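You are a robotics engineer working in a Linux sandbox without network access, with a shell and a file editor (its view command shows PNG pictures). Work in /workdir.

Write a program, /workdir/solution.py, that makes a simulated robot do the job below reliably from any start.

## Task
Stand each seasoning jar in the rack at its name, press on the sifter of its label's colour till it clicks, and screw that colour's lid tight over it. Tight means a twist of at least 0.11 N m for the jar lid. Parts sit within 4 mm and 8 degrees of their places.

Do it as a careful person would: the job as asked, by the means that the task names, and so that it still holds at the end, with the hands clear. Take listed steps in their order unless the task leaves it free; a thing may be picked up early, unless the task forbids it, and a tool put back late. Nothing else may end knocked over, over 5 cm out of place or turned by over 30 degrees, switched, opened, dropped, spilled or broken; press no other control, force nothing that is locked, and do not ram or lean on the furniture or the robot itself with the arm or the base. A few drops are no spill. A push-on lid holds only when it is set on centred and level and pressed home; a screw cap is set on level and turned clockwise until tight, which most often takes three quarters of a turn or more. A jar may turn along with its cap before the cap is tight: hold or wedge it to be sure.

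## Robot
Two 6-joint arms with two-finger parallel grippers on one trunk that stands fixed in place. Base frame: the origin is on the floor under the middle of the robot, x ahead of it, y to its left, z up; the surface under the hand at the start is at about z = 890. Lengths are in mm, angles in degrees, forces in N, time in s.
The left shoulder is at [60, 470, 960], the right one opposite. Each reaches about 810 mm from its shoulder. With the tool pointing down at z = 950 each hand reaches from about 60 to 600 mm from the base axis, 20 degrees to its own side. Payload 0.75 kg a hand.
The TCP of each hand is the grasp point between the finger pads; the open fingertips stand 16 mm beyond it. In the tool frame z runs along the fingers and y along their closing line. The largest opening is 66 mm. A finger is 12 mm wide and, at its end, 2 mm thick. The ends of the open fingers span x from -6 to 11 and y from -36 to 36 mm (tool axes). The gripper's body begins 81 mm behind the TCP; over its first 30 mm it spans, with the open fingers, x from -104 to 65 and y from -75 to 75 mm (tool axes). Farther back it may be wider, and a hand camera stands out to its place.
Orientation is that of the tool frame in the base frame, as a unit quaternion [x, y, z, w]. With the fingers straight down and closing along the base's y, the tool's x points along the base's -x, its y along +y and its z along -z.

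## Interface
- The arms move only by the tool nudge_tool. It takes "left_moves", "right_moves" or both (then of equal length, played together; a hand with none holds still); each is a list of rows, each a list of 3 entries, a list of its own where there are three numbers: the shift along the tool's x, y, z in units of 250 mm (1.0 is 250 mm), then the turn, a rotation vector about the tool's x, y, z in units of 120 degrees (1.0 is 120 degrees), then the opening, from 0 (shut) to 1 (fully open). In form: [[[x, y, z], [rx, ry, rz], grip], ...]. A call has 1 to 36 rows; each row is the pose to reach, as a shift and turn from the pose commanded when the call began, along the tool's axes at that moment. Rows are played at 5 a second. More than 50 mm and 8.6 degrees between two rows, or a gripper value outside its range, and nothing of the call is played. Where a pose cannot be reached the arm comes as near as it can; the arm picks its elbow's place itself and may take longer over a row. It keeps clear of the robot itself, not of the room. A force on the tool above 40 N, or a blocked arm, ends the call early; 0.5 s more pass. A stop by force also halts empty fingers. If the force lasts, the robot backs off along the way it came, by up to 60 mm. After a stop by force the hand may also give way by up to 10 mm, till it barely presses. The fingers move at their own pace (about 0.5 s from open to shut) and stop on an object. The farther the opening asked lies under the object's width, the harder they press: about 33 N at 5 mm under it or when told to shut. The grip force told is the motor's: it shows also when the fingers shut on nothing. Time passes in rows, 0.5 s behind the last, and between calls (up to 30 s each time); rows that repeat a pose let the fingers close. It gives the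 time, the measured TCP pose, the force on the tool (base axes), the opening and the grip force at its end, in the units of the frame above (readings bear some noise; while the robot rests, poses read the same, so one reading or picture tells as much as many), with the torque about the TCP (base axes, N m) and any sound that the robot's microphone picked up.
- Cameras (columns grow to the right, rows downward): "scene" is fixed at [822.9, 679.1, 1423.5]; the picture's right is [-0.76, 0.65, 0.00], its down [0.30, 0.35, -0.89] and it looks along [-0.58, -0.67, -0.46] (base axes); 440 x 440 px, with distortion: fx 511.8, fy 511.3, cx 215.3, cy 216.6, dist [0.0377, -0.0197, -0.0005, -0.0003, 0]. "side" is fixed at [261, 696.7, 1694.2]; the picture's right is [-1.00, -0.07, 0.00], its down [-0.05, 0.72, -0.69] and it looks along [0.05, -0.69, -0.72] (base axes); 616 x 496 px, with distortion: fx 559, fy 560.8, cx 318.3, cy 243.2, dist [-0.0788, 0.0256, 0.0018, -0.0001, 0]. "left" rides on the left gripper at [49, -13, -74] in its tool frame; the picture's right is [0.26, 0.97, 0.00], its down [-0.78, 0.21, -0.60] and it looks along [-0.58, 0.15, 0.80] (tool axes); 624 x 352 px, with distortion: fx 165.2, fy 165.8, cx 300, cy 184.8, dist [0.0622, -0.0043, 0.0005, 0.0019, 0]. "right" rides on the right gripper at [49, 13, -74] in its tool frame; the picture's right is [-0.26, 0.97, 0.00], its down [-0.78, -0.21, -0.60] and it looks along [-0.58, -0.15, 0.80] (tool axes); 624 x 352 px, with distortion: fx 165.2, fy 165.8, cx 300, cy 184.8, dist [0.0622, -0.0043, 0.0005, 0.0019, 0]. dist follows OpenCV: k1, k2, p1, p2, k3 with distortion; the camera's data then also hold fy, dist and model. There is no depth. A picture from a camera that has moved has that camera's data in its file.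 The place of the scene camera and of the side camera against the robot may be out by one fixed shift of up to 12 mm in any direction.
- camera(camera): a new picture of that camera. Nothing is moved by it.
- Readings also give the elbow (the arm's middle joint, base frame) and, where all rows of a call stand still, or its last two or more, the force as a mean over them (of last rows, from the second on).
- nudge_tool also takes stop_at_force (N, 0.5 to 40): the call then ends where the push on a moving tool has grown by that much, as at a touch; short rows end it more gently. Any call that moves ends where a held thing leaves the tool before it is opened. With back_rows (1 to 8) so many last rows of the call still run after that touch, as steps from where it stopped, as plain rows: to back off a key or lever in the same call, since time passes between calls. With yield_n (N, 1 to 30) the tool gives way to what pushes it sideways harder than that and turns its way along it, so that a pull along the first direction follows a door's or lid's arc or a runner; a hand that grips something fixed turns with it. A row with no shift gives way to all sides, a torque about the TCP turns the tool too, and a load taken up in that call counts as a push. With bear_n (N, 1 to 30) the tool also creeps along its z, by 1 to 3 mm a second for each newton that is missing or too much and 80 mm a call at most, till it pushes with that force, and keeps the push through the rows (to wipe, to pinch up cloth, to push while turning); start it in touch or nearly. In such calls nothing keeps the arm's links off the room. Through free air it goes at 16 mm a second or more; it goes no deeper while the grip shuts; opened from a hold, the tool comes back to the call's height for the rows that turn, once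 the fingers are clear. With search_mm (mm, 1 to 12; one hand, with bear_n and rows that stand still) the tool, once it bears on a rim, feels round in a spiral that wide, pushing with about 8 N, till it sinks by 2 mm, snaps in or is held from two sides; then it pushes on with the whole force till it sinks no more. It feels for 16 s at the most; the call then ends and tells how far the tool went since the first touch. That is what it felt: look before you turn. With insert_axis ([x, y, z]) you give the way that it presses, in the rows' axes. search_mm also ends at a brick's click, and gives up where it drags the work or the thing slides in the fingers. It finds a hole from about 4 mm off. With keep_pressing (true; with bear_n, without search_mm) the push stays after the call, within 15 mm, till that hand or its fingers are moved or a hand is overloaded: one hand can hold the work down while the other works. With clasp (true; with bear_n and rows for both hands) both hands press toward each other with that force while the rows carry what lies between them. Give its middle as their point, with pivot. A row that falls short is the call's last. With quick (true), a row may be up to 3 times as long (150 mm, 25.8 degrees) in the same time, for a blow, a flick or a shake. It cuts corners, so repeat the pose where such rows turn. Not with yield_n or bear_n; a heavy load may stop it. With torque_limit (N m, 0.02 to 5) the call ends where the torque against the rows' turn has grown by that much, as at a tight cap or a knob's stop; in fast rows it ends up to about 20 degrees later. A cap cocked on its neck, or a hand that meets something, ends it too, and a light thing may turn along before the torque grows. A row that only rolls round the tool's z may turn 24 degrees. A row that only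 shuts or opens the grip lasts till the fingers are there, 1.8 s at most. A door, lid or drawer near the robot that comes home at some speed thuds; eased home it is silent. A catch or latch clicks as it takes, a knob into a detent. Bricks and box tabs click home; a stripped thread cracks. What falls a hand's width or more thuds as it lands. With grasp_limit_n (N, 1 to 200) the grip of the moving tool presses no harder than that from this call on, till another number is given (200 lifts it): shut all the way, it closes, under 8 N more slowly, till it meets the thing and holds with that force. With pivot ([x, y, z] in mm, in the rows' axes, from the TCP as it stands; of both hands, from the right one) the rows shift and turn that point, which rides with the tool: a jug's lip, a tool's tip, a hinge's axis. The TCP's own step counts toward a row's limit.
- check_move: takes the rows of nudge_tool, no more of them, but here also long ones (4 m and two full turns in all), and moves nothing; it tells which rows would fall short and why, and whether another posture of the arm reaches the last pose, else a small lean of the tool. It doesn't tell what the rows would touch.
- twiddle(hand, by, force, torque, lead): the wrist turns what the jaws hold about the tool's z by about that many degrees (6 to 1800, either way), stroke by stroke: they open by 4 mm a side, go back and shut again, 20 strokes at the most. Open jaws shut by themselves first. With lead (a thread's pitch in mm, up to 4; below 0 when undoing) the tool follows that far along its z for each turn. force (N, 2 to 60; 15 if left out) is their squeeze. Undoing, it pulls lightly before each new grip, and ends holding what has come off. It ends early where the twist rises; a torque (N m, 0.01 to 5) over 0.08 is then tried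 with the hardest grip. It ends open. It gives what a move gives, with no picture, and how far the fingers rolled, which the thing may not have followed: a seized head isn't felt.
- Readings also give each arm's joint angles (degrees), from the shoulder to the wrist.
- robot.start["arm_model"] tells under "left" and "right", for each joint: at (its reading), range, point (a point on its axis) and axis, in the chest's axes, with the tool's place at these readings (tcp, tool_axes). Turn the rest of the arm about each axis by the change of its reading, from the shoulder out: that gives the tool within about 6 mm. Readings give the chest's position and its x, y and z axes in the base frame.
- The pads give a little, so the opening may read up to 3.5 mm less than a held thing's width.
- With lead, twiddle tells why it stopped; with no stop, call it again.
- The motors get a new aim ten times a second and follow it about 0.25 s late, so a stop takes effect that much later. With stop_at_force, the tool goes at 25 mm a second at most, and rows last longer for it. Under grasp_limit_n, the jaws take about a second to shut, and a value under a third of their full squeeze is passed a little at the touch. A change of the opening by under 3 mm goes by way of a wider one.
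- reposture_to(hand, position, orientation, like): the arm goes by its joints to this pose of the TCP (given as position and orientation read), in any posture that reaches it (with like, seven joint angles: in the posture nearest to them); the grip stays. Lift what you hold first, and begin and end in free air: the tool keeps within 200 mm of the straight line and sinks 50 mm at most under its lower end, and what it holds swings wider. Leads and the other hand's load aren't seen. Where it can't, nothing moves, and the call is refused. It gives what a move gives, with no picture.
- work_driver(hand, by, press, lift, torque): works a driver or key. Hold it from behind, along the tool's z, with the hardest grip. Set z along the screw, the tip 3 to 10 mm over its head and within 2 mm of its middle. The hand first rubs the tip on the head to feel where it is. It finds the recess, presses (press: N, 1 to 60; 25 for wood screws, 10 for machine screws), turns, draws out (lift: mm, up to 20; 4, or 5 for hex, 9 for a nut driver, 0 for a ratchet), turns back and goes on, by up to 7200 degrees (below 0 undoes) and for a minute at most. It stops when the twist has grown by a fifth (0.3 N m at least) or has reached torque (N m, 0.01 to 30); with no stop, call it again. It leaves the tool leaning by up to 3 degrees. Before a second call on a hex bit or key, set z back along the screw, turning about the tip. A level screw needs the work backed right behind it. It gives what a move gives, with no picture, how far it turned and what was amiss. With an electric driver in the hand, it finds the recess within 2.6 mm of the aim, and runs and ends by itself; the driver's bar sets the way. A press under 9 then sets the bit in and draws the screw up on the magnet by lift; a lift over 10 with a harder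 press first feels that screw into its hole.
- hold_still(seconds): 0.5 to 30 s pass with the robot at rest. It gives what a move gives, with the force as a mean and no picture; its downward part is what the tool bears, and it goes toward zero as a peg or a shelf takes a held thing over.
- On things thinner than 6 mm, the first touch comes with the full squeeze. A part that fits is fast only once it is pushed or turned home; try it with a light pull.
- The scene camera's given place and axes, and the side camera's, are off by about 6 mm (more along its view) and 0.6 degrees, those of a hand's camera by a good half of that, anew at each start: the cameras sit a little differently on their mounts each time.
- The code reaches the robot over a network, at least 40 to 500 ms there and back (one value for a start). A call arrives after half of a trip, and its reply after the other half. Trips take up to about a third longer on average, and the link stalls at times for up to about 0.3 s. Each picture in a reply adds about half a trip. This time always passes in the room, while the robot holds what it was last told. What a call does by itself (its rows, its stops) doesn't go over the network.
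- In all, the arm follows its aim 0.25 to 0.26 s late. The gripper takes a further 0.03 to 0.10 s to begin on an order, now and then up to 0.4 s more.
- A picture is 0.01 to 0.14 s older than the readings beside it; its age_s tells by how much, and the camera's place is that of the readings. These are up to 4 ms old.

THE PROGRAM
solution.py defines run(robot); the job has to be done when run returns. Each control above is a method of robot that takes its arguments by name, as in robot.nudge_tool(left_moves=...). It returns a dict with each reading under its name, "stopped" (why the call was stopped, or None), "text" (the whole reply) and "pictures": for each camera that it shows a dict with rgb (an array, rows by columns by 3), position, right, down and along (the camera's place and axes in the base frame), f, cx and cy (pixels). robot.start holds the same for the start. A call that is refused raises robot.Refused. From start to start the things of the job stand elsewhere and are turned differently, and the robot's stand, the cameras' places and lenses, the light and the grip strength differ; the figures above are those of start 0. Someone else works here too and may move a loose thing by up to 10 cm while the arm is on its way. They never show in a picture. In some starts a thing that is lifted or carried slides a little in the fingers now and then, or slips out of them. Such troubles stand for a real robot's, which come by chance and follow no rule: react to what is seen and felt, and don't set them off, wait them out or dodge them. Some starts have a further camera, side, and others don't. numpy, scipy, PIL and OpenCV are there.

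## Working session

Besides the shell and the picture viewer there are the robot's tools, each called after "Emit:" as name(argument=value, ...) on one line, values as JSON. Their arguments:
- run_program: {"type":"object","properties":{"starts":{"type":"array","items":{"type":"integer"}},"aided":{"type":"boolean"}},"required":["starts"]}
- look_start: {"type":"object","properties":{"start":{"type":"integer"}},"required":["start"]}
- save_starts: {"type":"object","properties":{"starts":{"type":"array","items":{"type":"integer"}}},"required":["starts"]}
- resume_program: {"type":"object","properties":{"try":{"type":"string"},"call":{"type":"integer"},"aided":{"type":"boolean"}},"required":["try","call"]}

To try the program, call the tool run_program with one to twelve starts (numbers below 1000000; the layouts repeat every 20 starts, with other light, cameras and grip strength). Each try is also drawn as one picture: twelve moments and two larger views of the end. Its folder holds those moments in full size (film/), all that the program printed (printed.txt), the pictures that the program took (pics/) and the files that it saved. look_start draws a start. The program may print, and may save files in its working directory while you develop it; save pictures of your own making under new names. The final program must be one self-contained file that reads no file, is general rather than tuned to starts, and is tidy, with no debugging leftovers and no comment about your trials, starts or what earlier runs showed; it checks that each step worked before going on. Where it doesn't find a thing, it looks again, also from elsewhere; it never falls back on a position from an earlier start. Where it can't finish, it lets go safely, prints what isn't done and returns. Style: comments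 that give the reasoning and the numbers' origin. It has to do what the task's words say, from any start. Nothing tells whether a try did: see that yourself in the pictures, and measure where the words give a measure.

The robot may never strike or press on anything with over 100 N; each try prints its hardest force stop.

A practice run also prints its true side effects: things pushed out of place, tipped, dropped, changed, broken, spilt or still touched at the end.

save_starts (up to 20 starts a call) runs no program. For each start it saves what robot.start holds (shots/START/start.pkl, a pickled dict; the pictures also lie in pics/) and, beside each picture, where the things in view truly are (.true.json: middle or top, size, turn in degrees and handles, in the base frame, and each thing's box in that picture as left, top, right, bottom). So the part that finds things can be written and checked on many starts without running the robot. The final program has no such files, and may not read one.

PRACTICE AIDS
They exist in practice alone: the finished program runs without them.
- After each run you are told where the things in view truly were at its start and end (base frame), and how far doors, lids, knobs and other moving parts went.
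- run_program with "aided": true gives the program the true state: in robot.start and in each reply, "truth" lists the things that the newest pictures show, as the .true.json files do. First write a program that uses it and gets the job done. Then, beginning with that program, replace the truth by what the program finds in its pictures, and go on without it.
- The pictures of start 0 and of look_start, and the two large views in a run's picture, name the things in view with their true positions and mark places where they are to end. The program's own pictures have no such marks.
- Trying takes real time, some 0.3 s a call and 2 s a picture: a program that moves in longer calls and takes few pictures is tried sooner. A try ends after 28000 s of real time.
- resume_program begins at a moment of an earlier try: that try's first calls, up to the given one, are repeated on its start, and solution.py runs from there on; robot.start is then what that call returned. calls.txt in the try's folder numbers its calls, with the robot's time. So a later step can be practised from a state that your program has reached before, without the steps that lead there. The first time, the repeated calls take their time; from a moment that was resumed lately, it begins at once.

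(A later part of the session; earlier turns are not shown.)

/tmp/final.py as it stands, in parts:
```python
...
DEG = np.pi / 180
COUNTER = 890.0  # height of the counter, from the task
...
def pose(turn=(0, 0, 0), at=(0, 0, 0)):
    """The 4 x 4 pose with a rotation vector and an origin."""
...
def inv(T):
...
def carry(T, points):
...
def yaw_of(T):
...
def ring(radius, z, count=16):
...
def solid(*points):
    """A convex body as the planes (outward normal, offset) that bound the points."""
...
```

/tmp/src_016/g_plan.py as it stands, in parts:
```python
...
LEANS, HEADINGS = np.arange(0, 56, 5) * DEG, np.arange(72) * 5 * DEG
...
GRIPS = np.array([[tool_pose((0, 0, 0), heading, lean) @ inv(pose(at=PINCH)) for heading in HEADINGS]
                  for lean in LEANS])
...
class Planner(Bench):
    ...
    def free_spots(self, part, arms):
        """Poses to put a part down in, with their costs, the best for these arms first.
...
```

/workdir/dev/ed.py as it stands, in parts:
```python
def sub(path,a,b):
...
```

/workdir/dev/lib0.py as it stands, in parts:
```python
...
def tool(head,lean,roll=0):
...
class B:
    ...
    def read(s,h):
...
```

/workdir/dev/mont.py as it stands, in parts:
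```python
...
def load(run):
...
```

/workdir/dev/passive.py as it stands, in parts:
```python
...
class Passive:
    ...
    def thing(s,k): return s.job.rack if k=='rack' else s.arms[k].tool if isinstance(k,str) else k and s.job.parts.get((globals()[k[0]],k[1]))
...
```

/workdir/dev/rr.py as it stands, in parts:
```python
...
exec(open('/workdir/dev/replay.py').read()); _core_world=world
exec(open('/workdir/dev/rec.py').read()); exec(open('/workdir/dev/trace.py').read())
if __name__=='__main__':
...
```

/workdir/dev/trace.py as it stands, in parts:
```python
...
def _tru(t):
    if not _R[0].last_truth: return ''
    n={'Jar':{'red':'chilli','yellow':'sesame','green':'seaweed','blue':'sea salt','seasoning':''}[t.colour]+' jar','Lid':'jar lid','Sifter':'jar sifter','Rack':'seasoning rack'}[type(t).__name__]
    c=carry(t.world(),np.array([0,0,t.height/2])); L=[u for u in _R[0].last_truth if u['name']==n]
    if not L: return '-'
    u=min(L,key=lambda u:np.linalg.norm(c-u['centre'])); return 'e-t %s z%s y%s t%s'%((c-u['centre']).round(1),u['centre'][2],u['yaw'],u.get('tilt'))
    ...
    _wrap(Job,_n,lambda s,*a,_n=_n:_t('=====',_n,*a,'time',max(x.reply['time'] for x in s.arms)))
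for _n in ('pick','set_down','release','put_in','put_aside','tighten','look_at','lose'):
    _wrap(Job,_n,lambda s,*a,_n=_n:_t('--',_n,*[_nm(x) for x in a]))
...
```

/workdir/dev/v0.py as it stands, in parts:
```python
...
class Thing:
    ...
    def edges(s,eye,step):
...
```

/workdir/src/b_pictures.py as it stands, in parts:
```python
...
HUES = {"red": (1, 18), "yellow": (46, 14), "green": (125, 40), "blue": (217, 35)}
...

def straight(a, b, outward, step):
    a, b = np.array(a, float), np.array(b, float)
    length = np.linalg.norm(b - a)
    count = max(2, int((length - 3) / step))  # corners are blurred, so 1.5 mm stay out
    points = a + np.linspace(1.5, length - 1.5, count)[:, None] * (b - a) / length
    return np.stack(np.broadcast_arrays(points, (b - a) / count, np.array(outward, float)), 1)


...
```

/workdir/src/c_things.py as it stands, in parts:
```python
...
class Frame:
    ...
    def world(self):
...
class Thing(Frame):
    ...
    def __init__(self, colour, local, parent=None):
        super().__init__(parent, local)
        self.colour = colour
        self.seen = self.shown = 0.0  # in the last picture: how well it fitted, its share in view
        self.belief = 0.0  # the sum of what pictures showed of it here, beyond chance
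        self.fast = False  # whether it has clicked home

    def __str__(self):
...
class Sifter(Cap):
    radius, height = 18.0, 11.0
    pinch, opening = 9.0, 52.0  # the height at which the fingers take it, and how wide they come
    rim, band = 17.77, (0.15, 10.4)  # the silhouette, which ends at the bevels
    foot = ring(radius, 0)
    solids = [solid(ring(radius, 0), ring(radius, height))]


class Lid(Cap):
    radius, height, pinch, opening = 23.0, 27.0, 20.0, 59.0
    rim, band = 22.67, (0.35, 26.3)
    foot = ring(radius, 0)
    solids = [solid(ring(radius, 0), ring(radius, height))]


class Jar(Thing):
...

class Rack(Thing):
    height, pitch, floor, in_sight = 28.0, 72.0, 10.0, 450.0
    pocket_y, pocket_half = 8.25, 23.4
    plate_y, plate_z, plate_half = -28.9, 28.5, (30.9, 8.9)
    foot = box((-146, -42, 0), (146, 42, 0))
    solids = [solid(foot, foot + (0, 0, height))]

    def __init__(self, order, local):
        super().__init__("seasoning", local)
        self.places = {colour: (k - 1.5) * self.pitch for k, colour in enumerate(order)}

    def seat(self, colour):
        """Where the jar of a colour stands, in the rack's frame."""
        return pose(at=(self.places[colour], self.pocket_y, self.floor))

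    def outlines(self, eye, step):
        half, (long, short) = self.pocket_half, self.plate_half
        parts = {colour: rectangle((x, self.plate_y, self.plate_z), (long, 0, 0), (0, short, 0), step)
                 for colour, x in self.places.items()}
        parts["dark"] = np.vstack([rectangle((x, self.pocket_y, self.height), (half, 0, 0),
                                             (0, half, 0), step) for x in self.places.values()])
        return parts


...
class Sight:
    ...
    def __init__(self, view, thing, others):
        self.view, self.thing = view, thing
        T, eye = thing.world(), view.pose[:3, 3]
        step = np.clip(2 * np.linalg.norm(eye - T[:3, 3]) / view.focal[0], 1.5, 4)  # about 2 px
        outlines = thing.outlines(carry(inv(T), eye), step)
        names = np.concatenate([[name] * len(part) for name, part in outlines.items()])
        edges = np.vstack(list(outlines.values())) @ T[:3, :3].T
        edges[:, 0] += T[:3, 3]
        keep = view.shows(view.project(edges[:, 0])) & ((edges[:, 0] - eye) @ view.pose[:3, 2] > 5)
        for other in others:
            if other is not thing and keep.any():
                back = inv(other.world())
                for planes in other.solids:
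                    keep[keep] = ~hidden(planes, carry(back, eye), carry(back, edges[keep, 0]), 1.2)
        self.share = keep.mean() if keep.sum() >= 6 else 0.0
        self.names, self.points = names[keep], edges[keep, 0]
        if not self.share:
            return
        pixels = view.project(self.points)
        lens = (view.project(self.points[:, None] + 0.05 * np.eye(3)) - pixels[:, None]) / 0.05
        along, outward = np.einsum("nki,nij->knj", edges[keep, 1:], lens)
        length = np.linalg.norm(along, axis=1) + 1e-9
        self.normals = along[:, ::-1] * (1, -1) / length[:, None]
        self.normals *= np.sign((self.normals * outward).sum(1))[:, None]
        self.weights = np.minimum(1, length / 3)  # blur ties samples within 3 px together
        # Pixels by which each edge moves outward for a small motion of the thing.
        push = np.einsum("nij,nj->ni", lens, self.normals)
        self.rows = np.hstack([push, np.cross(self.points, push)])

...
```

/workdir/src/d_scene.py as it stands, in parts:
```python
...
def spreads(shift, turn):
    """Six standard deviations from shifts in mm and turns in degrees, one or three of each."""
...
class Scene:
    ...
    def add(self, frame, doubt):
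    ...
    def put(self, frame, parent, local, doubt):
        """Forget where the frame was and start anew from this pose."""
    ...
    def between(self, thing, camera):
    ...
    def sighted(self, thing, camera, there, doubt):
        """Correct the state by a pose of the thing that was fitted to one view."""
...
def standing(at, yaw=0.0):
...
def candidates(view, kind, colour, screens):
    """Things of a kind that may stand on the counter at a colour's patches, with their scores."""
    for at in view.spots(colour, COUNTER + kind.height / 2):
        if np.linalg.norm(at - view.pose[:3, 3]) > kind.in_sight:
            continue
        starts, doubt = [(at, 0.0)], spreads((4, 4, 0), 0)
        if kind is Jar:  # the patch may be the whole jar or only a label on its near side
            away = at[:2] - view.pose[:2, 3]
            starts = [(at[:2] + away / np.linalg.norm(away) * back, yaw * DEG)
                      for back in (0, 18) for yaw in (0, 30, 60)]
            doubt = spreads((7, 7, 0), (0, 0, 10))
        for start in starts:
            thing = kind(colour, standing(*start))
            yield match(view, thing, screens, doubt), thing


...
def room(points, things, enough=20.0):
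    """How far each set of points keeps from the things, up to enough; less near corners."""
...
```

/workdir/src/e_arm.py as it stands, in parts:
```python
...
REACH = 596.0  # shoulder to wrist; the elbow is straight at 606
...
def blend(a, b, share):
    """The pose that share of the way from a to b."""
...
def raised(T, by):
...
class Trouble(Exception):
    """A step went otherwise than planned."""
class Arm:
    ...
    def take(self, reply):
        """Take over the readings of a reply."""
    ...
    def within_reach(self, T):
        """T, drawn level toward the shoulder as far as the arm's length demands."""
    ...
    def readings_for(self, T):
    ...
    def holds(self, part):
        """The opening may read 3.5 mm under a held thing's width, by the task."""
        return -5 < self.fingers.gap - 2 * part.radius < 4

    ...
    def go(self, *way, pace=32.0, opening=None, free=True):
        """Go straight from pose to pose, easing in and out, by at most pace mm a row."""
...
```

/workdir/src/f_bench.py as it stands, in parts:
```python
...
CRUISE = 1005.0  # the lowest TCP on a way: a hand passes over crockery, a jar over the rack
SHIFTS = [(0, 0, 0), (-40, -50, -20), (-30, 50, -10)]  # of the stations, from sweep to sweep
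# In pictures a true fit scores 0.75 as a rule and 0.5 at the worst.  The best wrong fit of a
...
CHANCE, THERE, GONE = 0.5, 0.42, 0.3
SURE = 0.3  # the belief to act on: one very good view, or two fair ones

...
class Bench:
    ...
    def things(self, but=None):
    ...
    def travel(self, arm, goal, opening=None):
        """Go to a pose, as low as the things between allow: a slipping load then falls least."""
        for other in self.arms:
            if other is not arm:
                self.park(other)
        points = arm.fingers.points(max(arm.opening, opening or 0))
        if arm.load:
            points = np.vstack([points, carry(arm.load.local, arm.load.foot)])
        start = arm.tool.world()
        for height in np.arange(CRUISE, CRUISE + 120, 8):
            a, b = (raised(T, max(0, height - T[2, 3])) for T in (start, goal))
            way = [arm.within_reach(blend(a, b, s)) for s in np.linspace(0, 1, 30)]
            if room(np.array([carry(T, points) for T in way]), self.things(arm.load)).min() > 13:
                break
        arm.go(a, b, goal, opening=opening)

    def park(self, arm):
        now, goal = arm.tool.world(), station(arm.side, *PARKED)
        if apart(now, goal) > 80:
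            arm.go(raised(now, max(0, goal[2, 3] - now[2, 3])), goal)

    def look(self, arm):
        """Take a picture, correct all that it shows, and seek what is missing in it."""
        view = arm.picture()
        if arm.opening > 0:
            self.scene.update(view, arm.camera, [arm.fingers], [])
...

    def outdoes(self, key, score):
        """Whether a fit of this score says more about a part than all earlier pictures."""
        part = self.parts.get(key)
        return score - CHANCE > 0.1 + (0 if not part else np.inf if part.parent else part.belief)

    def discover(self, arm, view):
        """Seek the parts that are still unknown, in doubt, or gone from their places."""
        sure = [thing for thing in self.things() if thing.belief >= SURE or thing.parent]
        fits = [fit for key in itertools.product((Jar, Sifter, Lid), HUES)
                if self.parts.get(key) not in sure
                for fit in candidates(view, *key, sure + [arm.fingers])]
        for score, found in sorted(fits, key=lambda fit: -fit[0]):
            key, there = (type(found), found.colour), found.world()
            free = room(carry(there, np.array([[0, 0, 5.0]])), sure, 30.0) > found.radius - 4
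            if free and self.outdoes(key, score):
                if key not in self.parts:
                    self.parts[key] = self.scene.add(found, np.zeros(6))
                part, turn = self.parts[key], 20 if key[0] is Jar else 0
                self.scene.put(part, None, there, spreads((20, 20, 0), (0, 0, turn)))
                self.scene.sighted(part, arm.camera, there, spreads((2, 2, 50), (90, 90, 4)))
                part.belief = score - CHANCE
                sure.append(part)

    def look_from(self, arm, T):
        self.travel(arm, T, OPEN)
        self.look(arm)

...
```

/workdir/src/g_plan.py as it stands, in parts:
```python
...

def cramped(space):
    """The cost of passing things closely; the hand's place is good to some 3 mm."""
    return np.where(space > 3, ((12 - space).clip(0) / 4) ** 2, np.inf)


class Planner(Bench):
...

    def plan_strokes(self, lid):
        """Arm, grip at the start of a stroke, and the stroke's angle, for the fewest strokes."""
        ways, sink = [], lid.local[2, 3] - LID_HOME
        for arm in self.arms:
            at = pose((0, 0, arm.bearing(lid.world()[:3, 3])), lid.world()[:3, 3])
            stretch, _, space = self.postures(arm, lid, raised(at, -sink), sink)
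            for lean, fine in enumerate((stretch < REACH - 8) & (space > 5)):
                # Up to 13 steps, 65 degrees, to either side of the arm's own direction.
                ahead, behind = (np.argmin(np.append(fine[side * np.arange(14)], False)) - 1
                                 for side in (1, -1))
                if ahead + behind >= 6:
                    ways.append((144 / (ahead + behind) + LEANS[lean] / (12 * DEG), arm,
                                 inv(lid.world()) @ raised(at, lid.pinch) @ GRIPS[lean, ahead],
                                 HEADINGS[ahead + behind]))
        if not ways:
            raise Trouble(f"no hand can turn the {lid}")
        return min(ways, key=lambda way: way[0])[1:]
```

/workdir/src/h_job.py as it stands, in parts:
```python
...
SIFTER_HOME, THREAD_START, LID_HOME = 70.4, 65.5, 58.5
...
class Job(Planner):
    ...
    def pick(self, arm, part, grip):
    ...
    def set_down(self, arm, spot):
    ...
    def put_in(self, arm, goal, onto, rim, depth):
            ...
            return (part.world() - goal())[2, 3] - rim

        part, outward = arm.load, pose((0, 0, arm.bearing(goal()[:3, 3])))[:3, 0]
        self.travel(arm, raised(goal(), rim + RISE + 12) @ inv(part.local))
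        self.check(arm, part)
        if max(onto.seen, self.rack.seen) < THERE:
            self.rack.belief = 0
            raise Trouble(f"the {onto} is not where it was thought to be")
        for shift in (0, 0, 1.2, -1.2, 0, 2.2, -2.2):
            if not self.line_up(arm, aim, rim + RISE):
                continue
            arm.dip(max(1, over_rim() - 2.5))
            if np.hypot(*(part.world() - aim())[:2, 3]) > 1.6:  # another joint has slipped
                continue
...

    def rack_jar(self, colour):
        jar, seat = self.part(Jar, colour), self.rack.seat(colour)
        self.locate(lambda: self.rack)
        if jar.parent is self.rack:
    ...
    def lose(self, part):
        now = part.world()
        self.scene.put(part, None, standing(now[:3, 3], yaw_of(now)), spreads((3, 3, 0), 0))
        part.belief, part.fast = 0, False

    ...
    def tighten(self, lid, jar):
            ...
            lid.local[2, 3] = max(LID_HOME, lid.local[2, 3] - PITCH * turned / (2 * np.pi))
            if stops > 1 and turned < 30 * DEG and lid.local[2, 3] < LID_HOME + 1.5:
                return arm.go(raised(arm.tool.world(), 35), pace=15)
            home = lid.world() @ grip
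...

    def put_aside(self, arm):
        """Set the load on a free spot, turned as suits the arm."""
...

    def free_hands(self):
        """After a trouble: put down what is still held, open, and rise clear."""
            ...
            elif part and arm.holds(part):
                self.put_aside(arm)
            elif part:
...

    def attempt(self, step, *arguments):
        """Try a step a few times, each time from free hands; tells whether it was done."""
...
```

```bash
cd /workdir && awk '$1>=78 && $1<=165' runs/017_start140/trace.txt | grep -v 'settle\|lined' | cut -c1-175; python3 - <<'E'
import pickle,numpy as np
D=pickle.load(open('/workdir/runs/017_start128/log.pkl','rb'))
for s in('left','right'): print([ (j['range']) for j in D['start']['arm_model'][s]['joints']] if 'joints' in D['start']['arm_model'][s] else D['start']['arm_model'][s])
E
```

```text
79 look l gJ9/10 rJ6/3
79    at (447.9 345.4 890.0 y70.2 t0.0) e-t [7.9 1.4 0. ] z929.0 y161.0 t0 pinch [-11.8  20.2 114. ]
82 look l gJ9/10 rJ6/2
82    at (448.0 345.0 890.0 y70.3 t0.0) e-t [8. 1. 0.] z929.0 y161.0 t0 pinch [ 0.9 -0.2 69.5]
83 shut 35.8 25.3
85 look l gJ9/10 | (446.8 347.3 906.5 y70.0 t0.3) e-t [ 8.   1.2 -0.5] z946.0 y160.0 t0
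85 -- put_in left  seasoning rack  
87 look l sR9/2 gJ9/10 bJ6/3 yL7/4 bL8/10 gL7/10 | (464.7 -39.1 936.5 y0.7 t0.4) e-t [6.9 1.6 0.4] z975.0 y91.0 t0
90 look l sR9/3 gJ9/10 bJ6/2 yL7/4 bL8/10 gL7/10 | (462.8 -38.9 925.2 y1.2 t1.0) e-t [6.7 1.8 0.2] z964.0 y91.0 t1
91 dip 4.7 (461.7 -38.1 922.9 y1.2 t0.9) e-t [6.7 2.5 0.9] z961.0 y91.0 t1 F [0.2, -0.1, -0.3]
92 dip 12.9 (461.4 -37.4 916.2 y1.3 t0.6) e-t [6.6 1.8 0.2] z955.0 y91.0 t0 F [1.2, -0.2, 2.6]
93 look l sR9/2 gJ9/10 gS5/2 bJ8/6 yL6/3 bL8/7 gL7/10 | (461.4 -37.6 916.0 y1.2 t0.6) e-t [6.7 1.7 1. ] z954.0 y91.0 t0
101 look l sR9/3 gJ9/10 gS5/1 bJ6/2 yL7/4 bL8/10 gL7/10 | (462.8 -38.3 928.5 y0.4 t0.8) e-t [6.4 2.1 0.5] z967.0 y90.0 t1
108 look l sR9/3 gJ9/10 gS5/1 bJ6/2 yL7/4 bL8/10 gL7/10 | (462.4 -38.4 926.2 y0.4 t0.8) e-t [7.  2.  0.2] z965.0 y90.0 t1
109 dip 5.7 (463.9 -40.3 925.9 y0.4 t1.3) e-t [6.3 2.3 0.9] z964.0 y90.0 t1 F [1.1, -0.7, 1.9]
114 look l sR9/3 gJ9/10 gS5/1 bJ6/3 yL7/4 bL8/10 gL7/10 | (464.0 -39.6 924.0 y0.7 t0.4) e-t [6.9 2.6 1. ] z962.0 y91.0 t0
115 dip 3.5 (464.4 -39.9 918.4 y0.8 t0.2) e-t [7.3 2.2 0.4] z957.0 y91.0 t0 F [0.0, 1.5, 0.2]
116 dip 8.4 (464.5 -40.1 917.3 y0.8 t0.1) e-t [7.4 2.  1.3] z955.0 y91.0 t0 F [-8.9, 11.0, 3.0]
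117 look l sR9/3 gJ9/10 gS5/2 bJ6/2 yL7/4 bL7/6 gL7/10 | (464.1 -40.1 917.2 y0.7 t0.1) e-t [7.  1.9 1.2] z955.0 y91.0 t0
120 look l sR9/3 gJ9/10 gS5/2 bJ8/6 yL7/4 bL8/9 gL7/10 | (461.4 -37.4 923.1 y0.7 t0.3) e-t [7.4 1.8 1.1] z961.0 y91.0 t0
121 dip 2.6 (459.8 -36.7 920.7 y0.2 t0.2) e-t [6.8 2.4 0.7] z959.0 y90.0 t0 F [-7.8, 8.2, -2.8]
129 look l sR9/3 gJ9/10 gS5/2 bJ6/2 yL7/4 bL8/10 gL7/10 | (462.9 -38.6 923.8 y0.3 t0.4) e-t [6.7 2.6 0.8] z962.0 y90.0 t0
130 dip 3.3 (464.2 -37.0 920.9 y0.3 t0.6) e-t [6.8 1.9 0.9] z959.0 y90.0 t1 F [-5.9, 7.9, -2.2]
136 look l sR9/3 gJ9/10 gS5/1 bJ6/2 yL7/4 bL8/10 gL7/10 | (463.7 -39.8 924.4 y0.6 t0.2) e-t [6.7 2.4 1.4] z962.0 y91.0 t0
137 dip 3.9 (463.4 -39.9 917.4 y0.3 t0.3) e-t [6.5 1.9 1.4] z955.0 y90.0 t1 F [-7.3, 10.2, -2.8]
138 dip 7.4 (463.5 -39.9 917.1 y0.2 t0.3) e-t [6.6 1.9 1.1] z955.0 y90.0 t1 F [-9.1, 10.6, 1.6]
139 look l sR9/3 gJ9/10 gS6/3 bJ6/2 yL7/3 bL7/6 gL7/10 | (463.6 -39.5 917.0 y0.2 t0.5) e-t [6.7 2.1 1. ] z955.0 y90.0 t1
142 look l sR9/3 gJ9/10 gS5/2 bJ8/6 yL7/4 bL8/10 gL7/10 | (461.2 -36.7 924.5 y0.3 t0.4) e-t [7.  2.5 0.5] z963.0 y90.0 t0
143 dip 4.0 (460.1 -35.2 922.2 y0.3 t0.2) e-t [7.  2.7 1.2] z960.0 y90.0 t1 F [-8.6, 10.5, -3.9]
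144 dip 12.2 (461.0 -36.3 916.6 y0.3 t0.2) e-t [6.9 2.6 0.6] z955.0 y90.0 t1 F [-6.9, 7.5, -0.7]
145 look l sR9/2 gJ9/10 gS6/3 bJ8/6 yL6/3 bL7/6 gL7/10 | (460.7 -36.4 916.5 y0.3 t0.2) e-t [6.7 2.5 1.5] z954.0 y90.0 t1
145 !!TROUBLE rack_jar the green jar does not fit the seasoning rack
145 -- put_aside left
145 -- set_down left 
147 look l sR9/2 gJ9/10 rS8/10 bS7/5 gS7/10 yS8/3 bJ8/6 gL5/2 | (351.0 70.1 903.9 y0.9 t0.3) e-t [5.8 3.1 1.9] z941.0 y91.0 t1
148 dip 10.9 (350.4 70.4 892.5 y1.0 t0.9) e-t [6.5 2.9 2.5] z929.0 y91.0 t1 F [-0.4, 2.7, 3.7]
149 dip 4.0 (350.7 70.0 892.5 y1.3 t0.8) e-t [6.8 3.4 2.5] z929.0 y91.0 t1 F [-3.2, 6.7, 3.0]
150 dip 4.0 (350.9 69.4 892.6 y1.2 t0.8) e-t [7.  2.9 2.6] z929.0 y91.0 t1 F [-4.6, 5.5, 8.9]
151 dip 4.1 (351.7 68.4 892.5 y0.8 t0.6) e-t [6.8 3.  2.5] z929.0 y91.0 t1 F [-4.9, 8.6, 10.7]
152 look l sR9/3 gJ9/10 rS8/8 bS7/5 gS7/7 yS8/4 bJ8/7 | (351.5 68.1 891.9 y1.0 t0.3) e-t [6.6 2.9 1.9] z929.0 y91.0 t1
152 -- release left   
156 look l sR9/8 gJ8/10 rS8/10 rJ4/1 bS8/6 gS7/10 bJ8/10 gL4/2
156 ===== rack_jar green time 236.0
156 plan right lean 25 turn 90 spot None
156 -- pick right green jar 
159 look r sR9/7 gJ0/10 rJ4/10 bS8/9 yS7/6 bJ8/6
160 look r sR9/7 gJ8/10 rJ4/10 bS8/9 yS7/8 bJ8/6
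160    at (297.7 93.7 890.0 y-19.5 t0.0) e-t [7.7 1.7 0. ] z929.0 y70.0 t0 pinch [ 51.  -30.9 117.5]
160 !!TROUBLE rack_jar the green jar has been moved
160 ===== rack_jar green time 246.8
160 plan right lean 30 turn 90 spot None
160 -- pick right green jar 
162 look r sR9/6 gJ8/10 rJ5/10 bS8/8 yJ7/10 yS6/3
162    at (297.8 93.7 890.0 y-19.6 t0.0) e-t [7.8 1.7 0. ] z929.0 y70.0 t0 pinch [ -4.6 -24.3 114.7]
165 look r sR9/3 gJ9/10 rJ5/10 bS8/6 yJ7/10
165    at (297.6 93.8 890.0 y-19.7 t0.0) e-t [7.6 1.8 0. ] z929.0 y70.0 t0 pinch [ 0.7 -1.9 64.3]
{'at': [59.84, 14.64, 0.0, 54.98, 0.07, 111.56, 59.52], 'range': [[-175.0, 175.0], [-104.0, 70.0], [0.0, 0.0], [2.0, 178.0], [-175.0, 175.0], [-105.0, 126.0], [-175.0, 175.0]], 'point': [[60.0, 470.0, -48.0], [60.0, 470.0, 0.0], [60.0, 470.0, 0.0], [127.0, 354.6, 275.2], [221.2, 192.5, 344.9], [268.3, 111.5, 379.7], [267.2, 113.3, 275.0]], 'axis': [[0.0, 0.0, -1.0], [0.8646, 0.5024, 0.0], [0.0, 0.0, 0.0], [0.8646, 0.5024, 0.0], [-0.471, 0.8105, -0.3482], [0.8648, 0.5021, -0.0011], [0.0113, -0.0172, 0.9998]], 'slides': [False, False, False, False, False, False, False], 'tcp': [266.2, 114.9, 180.0], 'tool_axes': [[-0.9999, 0.0051, 0.0105], [0.0053, 0.9998, 0.0171], [-0.0105, 0.0172, -0.9998]]}
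{'at': [59.73, 10.06, 0.0, 61.56, -0.03, 109.43, 59.54], 'range': [[-175.0, 175.0], [-104.0, 70.0], [0.0, 0.0], [2.0, 178.0], [-175.0, 175.0], [-105.0, 126.0], [-175.0, 175.0]], 'point': [[60.0, -470.0, -48.1], [60.0, -470.0, 0.0], [60.0, -470.0, 0.0], [116.0, -374.1, 285.0], [211.6, -210.2, 348.0], [259.5, -128.2, 379.6], [258.5, -129.9, 274.8]], 'axis': [[0.0, 0.0, 1.0], [-0.8637, 0.504, 0.0], [0.0, 0.0, 0.0], [-0.8637, 0.504, 0.0], [0.4783, 0.8197, 0.3153], [-0.8636, 0.5042, -0.0006], [-0.0088, -0.0161, -0.9998]], 'slides': [False, False, False, False, False, False, False], 'tcp': [257.8, -131.4, 179.9], 'tool_axes': [[-1.0, -0.0024, 0.008], [-0.0025, 0.9999, -0.0161], [-0.008, -0.0161, -0.9998]]}
```

```bash
cd /workdir && python3 - <<'E'
import pickle,numpy as np,cv2
D=pickle.load(open('/workdir/runs/017_start128/log.pkl','rb')); ims=[]
for i in (49,53,55,57):
    p=D['log'][i][2]['pictures']['left']; ims.append(cv2.imdecode(p['png'],1)[...,::-1])
cv2.imwrite('/tmp/m.png',cv2.resize(np.vstack([np.hstack(ims[:2]),np.hstack(ims[2:])]),None,fx=1.3,fy=1.3))
E
```

```text
(no output)
```

View /tmp/m.png

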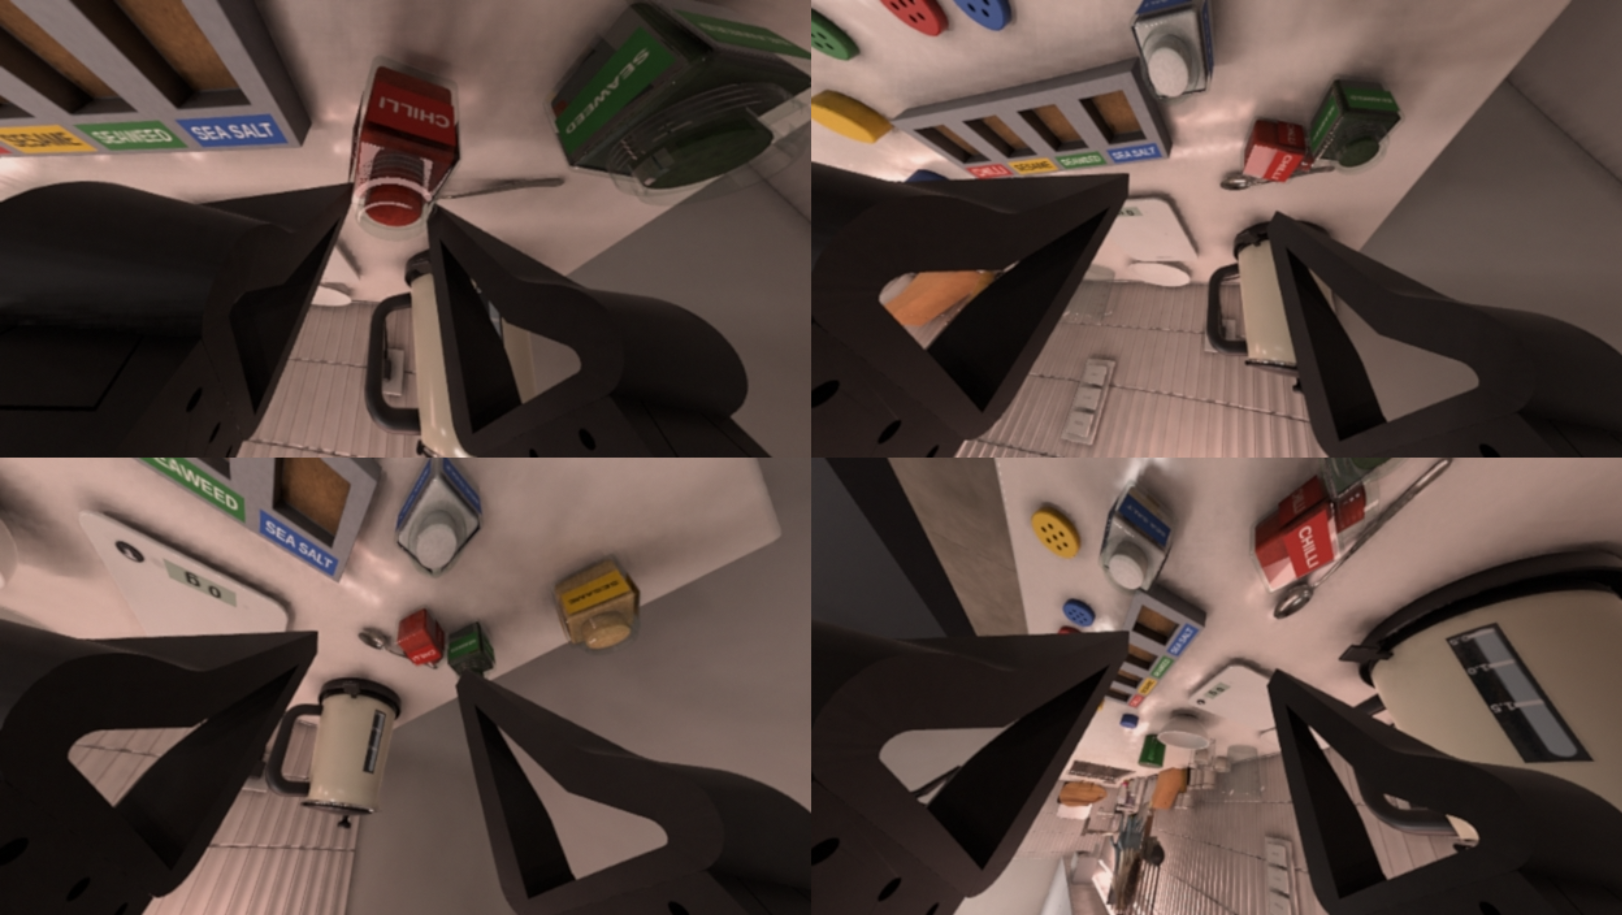

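```bash
cd /workdir && rm -rf /tmp/src_017 && cp -r src /tmp/src_017 && cat > /tmp/e6.py <<'E'
exec(open('/workdir/dev/ed.py').read())
# ---- things
sub('c_things.py','''class Rack(Thing):''','''class Fallen(Jar):
    """A jar on its side, its neck taken to lie along x.  The labels fit either way round."""

    height, radius, pinch, opening = 44.0, 20.0, 22.0, 62.0  # its neck or its body is gripped
    jar = pose((0, np.pi / 2, 0), (-np.mean(Jar.label_band), 0, Jar.half))  # the jar's own frame
    foot = np.clip(ring(46, 0), (-40, -Jar.half, 0), (40, Jar.half, 0))
    solids = [solid(foot, foot + (0, 0, height))]

    def outlines(self, eye, step):
        parts = super().outlines(carry(inv(self.jar), eye), step)
        return {name: carry_edges(self.jar, edges) for name, edges in parts.items()}


class Rack(Thing):''')
sub('c_things.py','''        edges = np.vstack(list(outlines.values())) @ T[:3, :3].T
        edges[:, 0] += T[:3, 3]
''','''        edges = carry_edges(T, np.vstack(list(outlines.values())))
''')
sub('b_pictures.py','''def straight(''','''def carry_edges(T, edges):
    return edges @ T[:3, :3].T + np.outer((1, 0, 0), T[:3, 3])


def straight(''')
sub('d_scene.py','''        if kind is Jar:  # the patch may be the whole jar or only a label on its near side
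            away = at[:2] - view.pose[:2, 3]
            starts = [(at[:2] + away / np.linalg.norm(away) * back, yaw * DEG)
                      for back in (0, 18) for yaw in (0, 30, 60)]
''','''        if issubclass(kind, Jar):  # the patch may be the whole jar or only one of its labels
            away = at[:2] - view.pose[:2, 3]
            backs, period = ((-18, 0, 18), 180) if kind is Fallen else ((0, 18), 90)
            starts = [(at[:2] + away / np.linalg.norm(away) * back, yaw * DEG)
                      for back in backs for yaw in range(0, period, 30)]
''')
between('f_bench.py','    def discover(','    def look_from','''    def discover(self, arm, view):
        """Seek the parts that are still unknown, in doubt, or gone from their places."""
        sure = [thing for thing in self.things() if thing.belief >= SURE or thing.parent]
        kinds = {Jar: Jar, Sifter: Sifter, Lid: Lid} | ({Fallen: Jar} if self.ground else {})
        fits = [fit for kind in kinds for colour in HUES
                if self.parts.get((kinds[kind], colour)) not in sure
                for fit in candidates(view, kind, colour, sure + [arm.fingers])]
        for score, found in sorted(fits, key=lambda fit: -fit[0]):
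            key, there = (kinds[type(found)], found.colour), found.world()
            free = room(carry(there, np.array([[0, 0, 5.0]])), sure, 30.0) > found.radius - 4
            if free and self.parts.get(key) not in sure and self.outdoes(key, score):
                if type(self.parts.get(key)) is not type(found):
                    self.parts[key] = self.scene.add(found, np.zeros(6))
                part, turn = self.parts[key], 20 if key[0] is Jar else 0
                self.scene.put(part, None, there, spreads((20, 20, 0), (0, 0, turn)))
                self.scene.sighted(part, arm.camera, there, spreads((2, 2, 50), (90, 90, 4)))
                part.belief = min(score - CHANCE, 0.8 * SURE)  # one view alone can deceive
                sure.append(part)

''')
between('f_bench.py','    def outdoes(','    def discover(','')
sub('f_bench.py','''            if free and self.parts.get(key) not in sure and self.outdoes(key, score):
                if type(self.parts.get(key)) is not type(found):
''','''            known = self.parts.get(key)
            if free and known not in sure and score - CHANCE > 0.1 + (known.belief if known else 0):
                if type(known) is not type(found):
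''')
sub('f_bench.py','one very good view, or two fair ones','two good views, or a few fair ones')
between('f_bench.py','        start = arm.tool.world()\n        for height','    def park','''        start = arm.tool.world()
        across = pose((0, 0, np.arctan2(*(goal - start)[1::-1, 3])))[:3, 1]
        for height, bend in itertools.product(np.arange(CRUISE, CRUISE + 120, 8), BENDS):
            a, b = (raised(T, max(0, height - T[2, 3])) for T in (start, goal))
            corners = [a, pose(at=bend * across) @ blend(a, b, 0.5), b] if bend else [a, b]
            # Only a load is worth a detour, and not toward the kitchen's things at the back.
            if bend and not (arm.load and corners[1][0, 3] < max(a[0, 3], b[0, 3])):
                continue
            way = [arm.within_reach(blend(*leg, s)) for leg in itertools.pairwise(corners)
                   for s in np.linspace(0, 1, 30)]
            if room(np.array([carry(T, points) for T in way]), self.things(arm.load)).min() > 13:
                break
        else:
            corners = [a, b]
        arm.go(*corners, goal, opening=opening)

''')
sub('f_bench.py','''SHIFTS = [''','''BENDS = (0, 35, -35, 70, -70)  # how far a way may swerve round a tall thing
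SHIFTS = [''')
# ---- plan
sub('g_plan.py','''

def cramped(''','''# A fallen jar is stood up in a grip on its neck that leans about as far before as after.  To
# turn it on the counter first, the hand takes its body from either end.
NECK_GRIPS = [Fallen.jar @ raised(grip, Jar.pinch) for grip in GRIPS[LEANS > 37 * DEG, 0]]
BODY_GRIPS = [raised(grip, Fallen.pinch) for grip in GRIPS[:8, ::36].reshape(-1, 4, 4)]


def cramped(''')
sub('g_plan.py','''    def plan_strokes(''','''    def awkwardness(self, arm, part, T):
        """The cost of any one pose of the hand, with room to open round a part."""
        hand = arm.fingers.points(part.opening)
        points, stretch = carry(T, hand), arm.stretch(raised(T, 25))
        if stretch > REACH or points[:, 0].max() > max(x for x, _ in self.ground) + 70:
            return np.inf  # the kitchen's other things stand at the back
        # The wrist keeps within its joints' ranges and stays bent, down here and on the way.
        wrist = [arm.readings_for(P)[3:] / DEG for P in (T, raised(T, CRUISE - T[2, 3]))]
        used = (np.abs(np.subtract(wrist, (0, 68, 0))) / (100, 52, 160)).max()
        if used > 1:
            return np.inf
        space = min(room(points, self.things(part)), points[hand[:, 2] < -40, 2].min() - COUNTER)
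        return cramped(space) + 3 * used**2 + (max(0, stretch - 550) / 15) ** 2

    def best_grip(self, part, at, grips):
        return min(((self.awkwardness(arm, part, at @ grip), arm, grip)
                    for arm in self.arms for grip in grips), key=lambda way: way[0])

    def spot_for(self, arm):
        """Where and how to put the load down; a fallen jar so that its neck can be gripped."""
        part, now, ways = arm.load, arm.joints.read, []
        for tight, spot in self.free_spots(part, [arm])[:400:5]:
            for quarter in range(4):
                at = spot @ pose((0, 0, quarter * np.pi / 2))
                T = at @ inv(part.local)
                swing = np.abs(arm.readings_for(T) - now).max() / (130 * DEG)
                cost = tight + self.awkwardness(arm, part, T) + 3 * swing if swing < 1 else np.inf
                if isinstance(part, Fallen) and cost < np.inf:
                    cost += min(self.best_grip(part, at, NECK_GRIPS)[0], 50)
                ways.append((cost, at))
        cost, at = min(ways, key=lambda way: way[0], default=(np.inf, None))
        if cost == np.inf:
            raise Trouble(f"there is no room to put the {part} down")
        return at

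    def plan_strokes(''')
# ---- job
between('h_job.py','    def put_aside(','    def free_hands','')
sub('h_job.py','self.put_aside(arm)','self.set_down(arm, self.spot_for(arm))')
sub('h_job.py','''    def rack_jar(self, colour):
        jar, seat = self.part(Jar, colour), self.rack.seat(colour)
''','''    def stand_up(self, fallen):
        """One move toward standing a fallen jar up.  Only the grip tells neck from foot."""
        cost, arm, grip = self.best_grip(fallen, fallen.world(), NECK_GRIPS)
        at_end = cost < 8
        if not at_end:
            cost, arm, grip = self.best_grip(fallen, fallen.world(), BODY_GRIPS)
        if cost == np.inf:
            raise Trouble(f"no hand can take the {fallen}")
        self.pick(arm, fallen, grip)
        if arm.fingers.gap < 2 * fallen.radius:
            jar = Jar(fallen.colour, fallen.local @ Fallen.jar, arm.tool)
            arm.load = self.parts[Jar, jar.colour] = self.scene.add(jar, spreads(1, 1))
        elif at_end:
            self.scene.put(fallen, arm.tool, fallen.local @ pose((0, 0, np.pi)), spreads(1, 1))
        self.set_down(arm, self.spot_for(arm))

    def rack_jar(self, colour):
        for _ in range(4):
            if isinstance(self.part(Jar, colour), Fallen):
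                self.stand_up(self.parts[Jar, colour])
        jar, seat = self.part(Jar, colour), self.rack.seat(colour)
        if isinstance(jar, Fallen):
            raise Trouble(f"the {colour} jar is still on its side")
''')
sub('h_job.py','''        now = part.world()
        self.scene.put(part, None, standing(now[:3, 3], yaw_of(now)), spreads((3, 3, 0), 0))
''','''        """A part has gone; it is first sought right under where it was."""
        now, turn = part.world(), 4 * isinstance(part, Jar)
        self.scene.put(part, None, standing(now[:3, 3], yaw_of(now)), spreads((3, 3, 0), (0, 0, turn)))
''')
sub('e_arm.py','''        """The opening may read 3.5 mm under a held thing's width, by the task."""
        return -5 < self.fingers.gap - 2 * part.radius < 4''','''        """The opening may read 3.5 mm under a held thing's width, by the task."""
        return abs(self.fingers.gap - 2 * part.radius) < 5.5''')
sub('h_job.py','(0, 0, 1.2, -1.2, 0, 2.2, -2.2)','(0, 0, 0, 0.9, -0.9, 0, 0, 1.6, -1.6)')
sub('h_job.py','''            if stops > 1 and turned < 30 * DEG and lid.local[2, 3] < LID_HOME + 1.5:
''','''            lid.wound += turned
            # A cocked lid stops too, but early and high up; the thread is two turns long.
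            down = lid.wound > 600 * DEG or lid.local[2, 3] < LID_HOME + 1.5
            if stops > 1 and turned < 30 * DEG and down:
''')
sub('c_things.py','''    rim, band = 22.67, (0.35, 26.3)
''','''    rim, band = 22.67, (0.35, 26.3)
    wound = 0.0  # how far it has been turned on its jar
''')
sub('c_things.py','''        self.fast = False  # whether it has clicked home
''','')
sub('c_things.py','''which ends at the bevels
''','''which ends at the bevels
    fast = False  # whether it has clicked home
''')
sub('h_job.py','part.belief, part.fast = 0, False','part.belief, part.fast, part.wound = 0, False, 0.0')
between('h_job.py','    def attempt(',None,'''    def attempt(self, veers, step, *arguments):
        """Try a step once for each veer, each time from free hands; tells whether it was done."""
        for veer in veers:
            self.veer = veer * DEG
            try:
                self.free_hands()
                step(*arguments)
                return True
            except (Trouble, self.arms[0].robot.Refused) as trouble:
                print(*step.__name__.split("_"), *arguments, "-", trouble)
        return False


def run(robot):
    job = Job(robot)
    if not job.attempt((0, 0), job.survey):
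        print("Not done: nothing was moved, since the rack was not found.")
        return
    seats = {colour: job.rack.world() @ job.rack.seat(colour) for colour in HUES}
    jars = [part.world() for part in job.parts.values() if isinstance(part, Jar)]
    # The pocket farthest from the jars is filled first, so that no jar need pass over another.
    # The lids farthest from both arms come first, as the hand needs the most room there.
    far_first = sorted(HUES, key=lambda c: -sum(np.linalg.norm((seats[c] - T)[:3, 3]) for T in jars))
    inner_first = sorted(HUES, key=lambda c: -min(arm.stretch(seats[c]) for arm in job.arms))
    failed = set()
    for step, colours, lack in ((job.rack_jar, far_first, "is not in the rack"),
                                (job.press_sifter, far_first, "has no sifter"),
                                (job.screw_lid, inner_first, "has no tight lid")):
        left = [colour for colour in colours if colour not in failed]
        # A part that is hemmed in gets a second round, when the others are out of the way.
        for veers in ((0, 0, 40, -40), (0, 70, -70, 0)):
            left = [colour for colour in left if not job.attempt(veers, step, colour)]
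        for colour in left:
            failed.add(colour)
            print(f"Not done: the {colour} jar {lack}; any later step on it is left out.")
    job.attempt((0, 0), job.withdraw)
''')
sub('/workdir/dev/trace.py',"'put_aside',","'stand_up',")
sub('/workdir/dev/trace.py',"+' jar','Lid':'jar lid','Sifter':'jar sifter','Rack':'seasoning rack'}[type(t).__name__]","+' jar','Lid':'jar lid','Sifter':'jar sifter','Rack':'seasoning rack'}[type(t).__name__.replace('Fallen','Jar')]")
E
python3 /tmp/e6.py && export OMP_NUM_THREADS=1 OPENBLAS_NUM_THREADS=1 && cat > /tmp/q.py <<'E'
# 128: does the present code find the fallen jar in the logged pictures?
import sys; sys.argv=['x']
exec(open('/workdir/dev/core.py').read())
D=pickle.load(open('/workdir/runs/017_start128/log.pkl','rb')); log=D['log']
class R:
    start=D['start']; Refused=Exception
    def camera(s,camera): c=log[s.n][2]; return dict(c,pictures={k:dict(p,rgb=cv2.imdecode(p['png'],1)) for k,p in c['pictures'].items()})
r=R(); j=Job(r); A={a.side:a for a in j.arms}
for i,(n,k,c) in enumerate(log[:92]):
    r.n=i
    if i==35: j.ground=[t.world()[:2,3] for t in j.things()]
    if n=='camera':
        if i==49: continue
        t0=time.process_time(); j.look(A[k['camera']]); p=j.parts.get((Jar,'red'))
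        if i>50: print(i,p,'%.2f %.2f %.2f'%(p.belief,p.seen,p.shown),p.world()[:3,3],round(yaw_of(p.world())/DEG),'%.1fs'%(time.process_time()-t0))
    else: a=A['left' if 'left_moves' in k else 'right']; a.take(c); a.opening=66
p=j.parts[Jar,'red']
for name,G in(('neck',NECK_GRIPS),('body',BODY_GRIPS)):
    for flip in (0,np.pi):
        t0=time.process_time(); c,a,g=j.best_grip(p,p.world()@pose((0,0,flip)),G); print(name,flip,c,a.side,a.readings_for(p.world()@pose((0,0,flip))@g)/DEG,time.process_time()-t0)
# coverage: which poses of a fallen jar can be taken, on an empty counter
keep=j.things; j.things=lambda but=None:[j.rack]
for at in((540,300),(450,300),(400,200),(380,50),(560,230)):
    print(at,' '.join('%s%s'%tuple('-' if c==np.inf else '%d'%min(c,9) for c in (j.best_grip(p,standing(at,y*DEG),NECK_GRIPS)[0],j.best_grip(p,standing(at,y*DEG),BODY_GRIPS)[0])) for y in range(0,360,15)))
E
python3 /tmp/q.py
```

```text
53 red fallen 0.24 0.78 1.00 [566.41 312.9  890.  ] 68 1.6s
55 red fallen 0.36 0.62 1.00 [566.15 312.58 890.  ] 68 0.1s
57 red fallen 0.68 0.82 1.00 [566.5  312.46 890.  ] 68 0.1s
59 red fallen 0.68 0.00 0.00 [566.81 312.11 890.  ] 68 0.1s
61 red fallen 0.68 0.00 0.00 [566.92 311.89 890.  ] 68 0.1s
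63 red fallen 0.68 0.00 0.00 [566.88 311.9  890.  ] 68 0.1s
65 red fallen 0.68 0.00 0.00 [566.87 311.91 890.  ] 68 0.1s
67 red fallen 0.68 0.00 0.00 [566.89 311.83 890.  ] 68 0.1s
69 red fallen 0.68 0.00 0.00 [566.91 312.21 890.  ] 68 0.1s
71 red fallen 0.73 0.55 1.00 [567.08 312.13 890.  ] 68 0.1s
73 red fallen 0.88 0.65 1.00 [567.18 312.23 890.  ] 68 0.1s
76 red fallen 0.88 0.00 0.00 [567.17 312.36 890.  ] 68 0.1s
78 red fallen 0.88 0.00 0.00 [567.2  312.37 890.  ] 68 0.1s
80 red fallen 0.88 0.00 0.00 [567.16 312.33 890.  ] 68 0.1s
82 red fallen 0.88 0.00 0.00 [567.12 312.24 890.  ] 68 0.1s
84 red fallen 0.88 0.00 0.00 [567.11 312.11 890.  ] 68 0.1s
86 red fallen 0.88 0.00 0.00 [567.19 312.33 890.  ] 68 0.1s
88 red fallen 0.88 0.00 0.00 [567.21 312.34 890.  ] 68 0.1s
90 red fallen 0.88 0.00 0.00 [567.2 312.2 890. ] 68 0.1s
neck 0 inf left [  3.23  57.28  38.31 -50.79 104.92 -67.62] 0.0016686689999989568
neck 3.141592653589793 inf left [-36.99  47.38  57.09  43.18  92.4   70.9 ] 0.0038231989999992777
body 0 1.8355576848416675 left [-23.61  39.02  59.53  15.66  82.92 -93.13] 0.00865610700000019
body 3.141592653589793 1.8355576848416855 left [-23.61  39.02  59.53  15.66  82.92 -93.13] 0.008643037000000575
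(540, 300) -0 -0 -0 -0 -0 -0 00 00 10 10 20 -0 20 10 10 00 00 20 -0 -0 -0 -0 -0 -0
(450, 300) -0 -0 -0 10 10 00 00 00 10 10 -0 -0 10 10 00 00 00 10 10 30 -0 -0 -0 -0
(400, 200) -0 -0 40 10 00 00 00 10 10 -0 -0 10 10 00 00 00 10 10 -0 -0 -0 -0 -0 -0
(380, 50) -0 -0 80 00 00 00 10 10 20 -0 10 10 10 00 00 20 -0 20 10 10 30 -0 -0 -0
(560, 230) -- -3 -0 -0 -4 -6 00 10 10 20 -3 25 -- -3 -0 -0 74 -6 -0 -0 -0 -0 -3 -5
```

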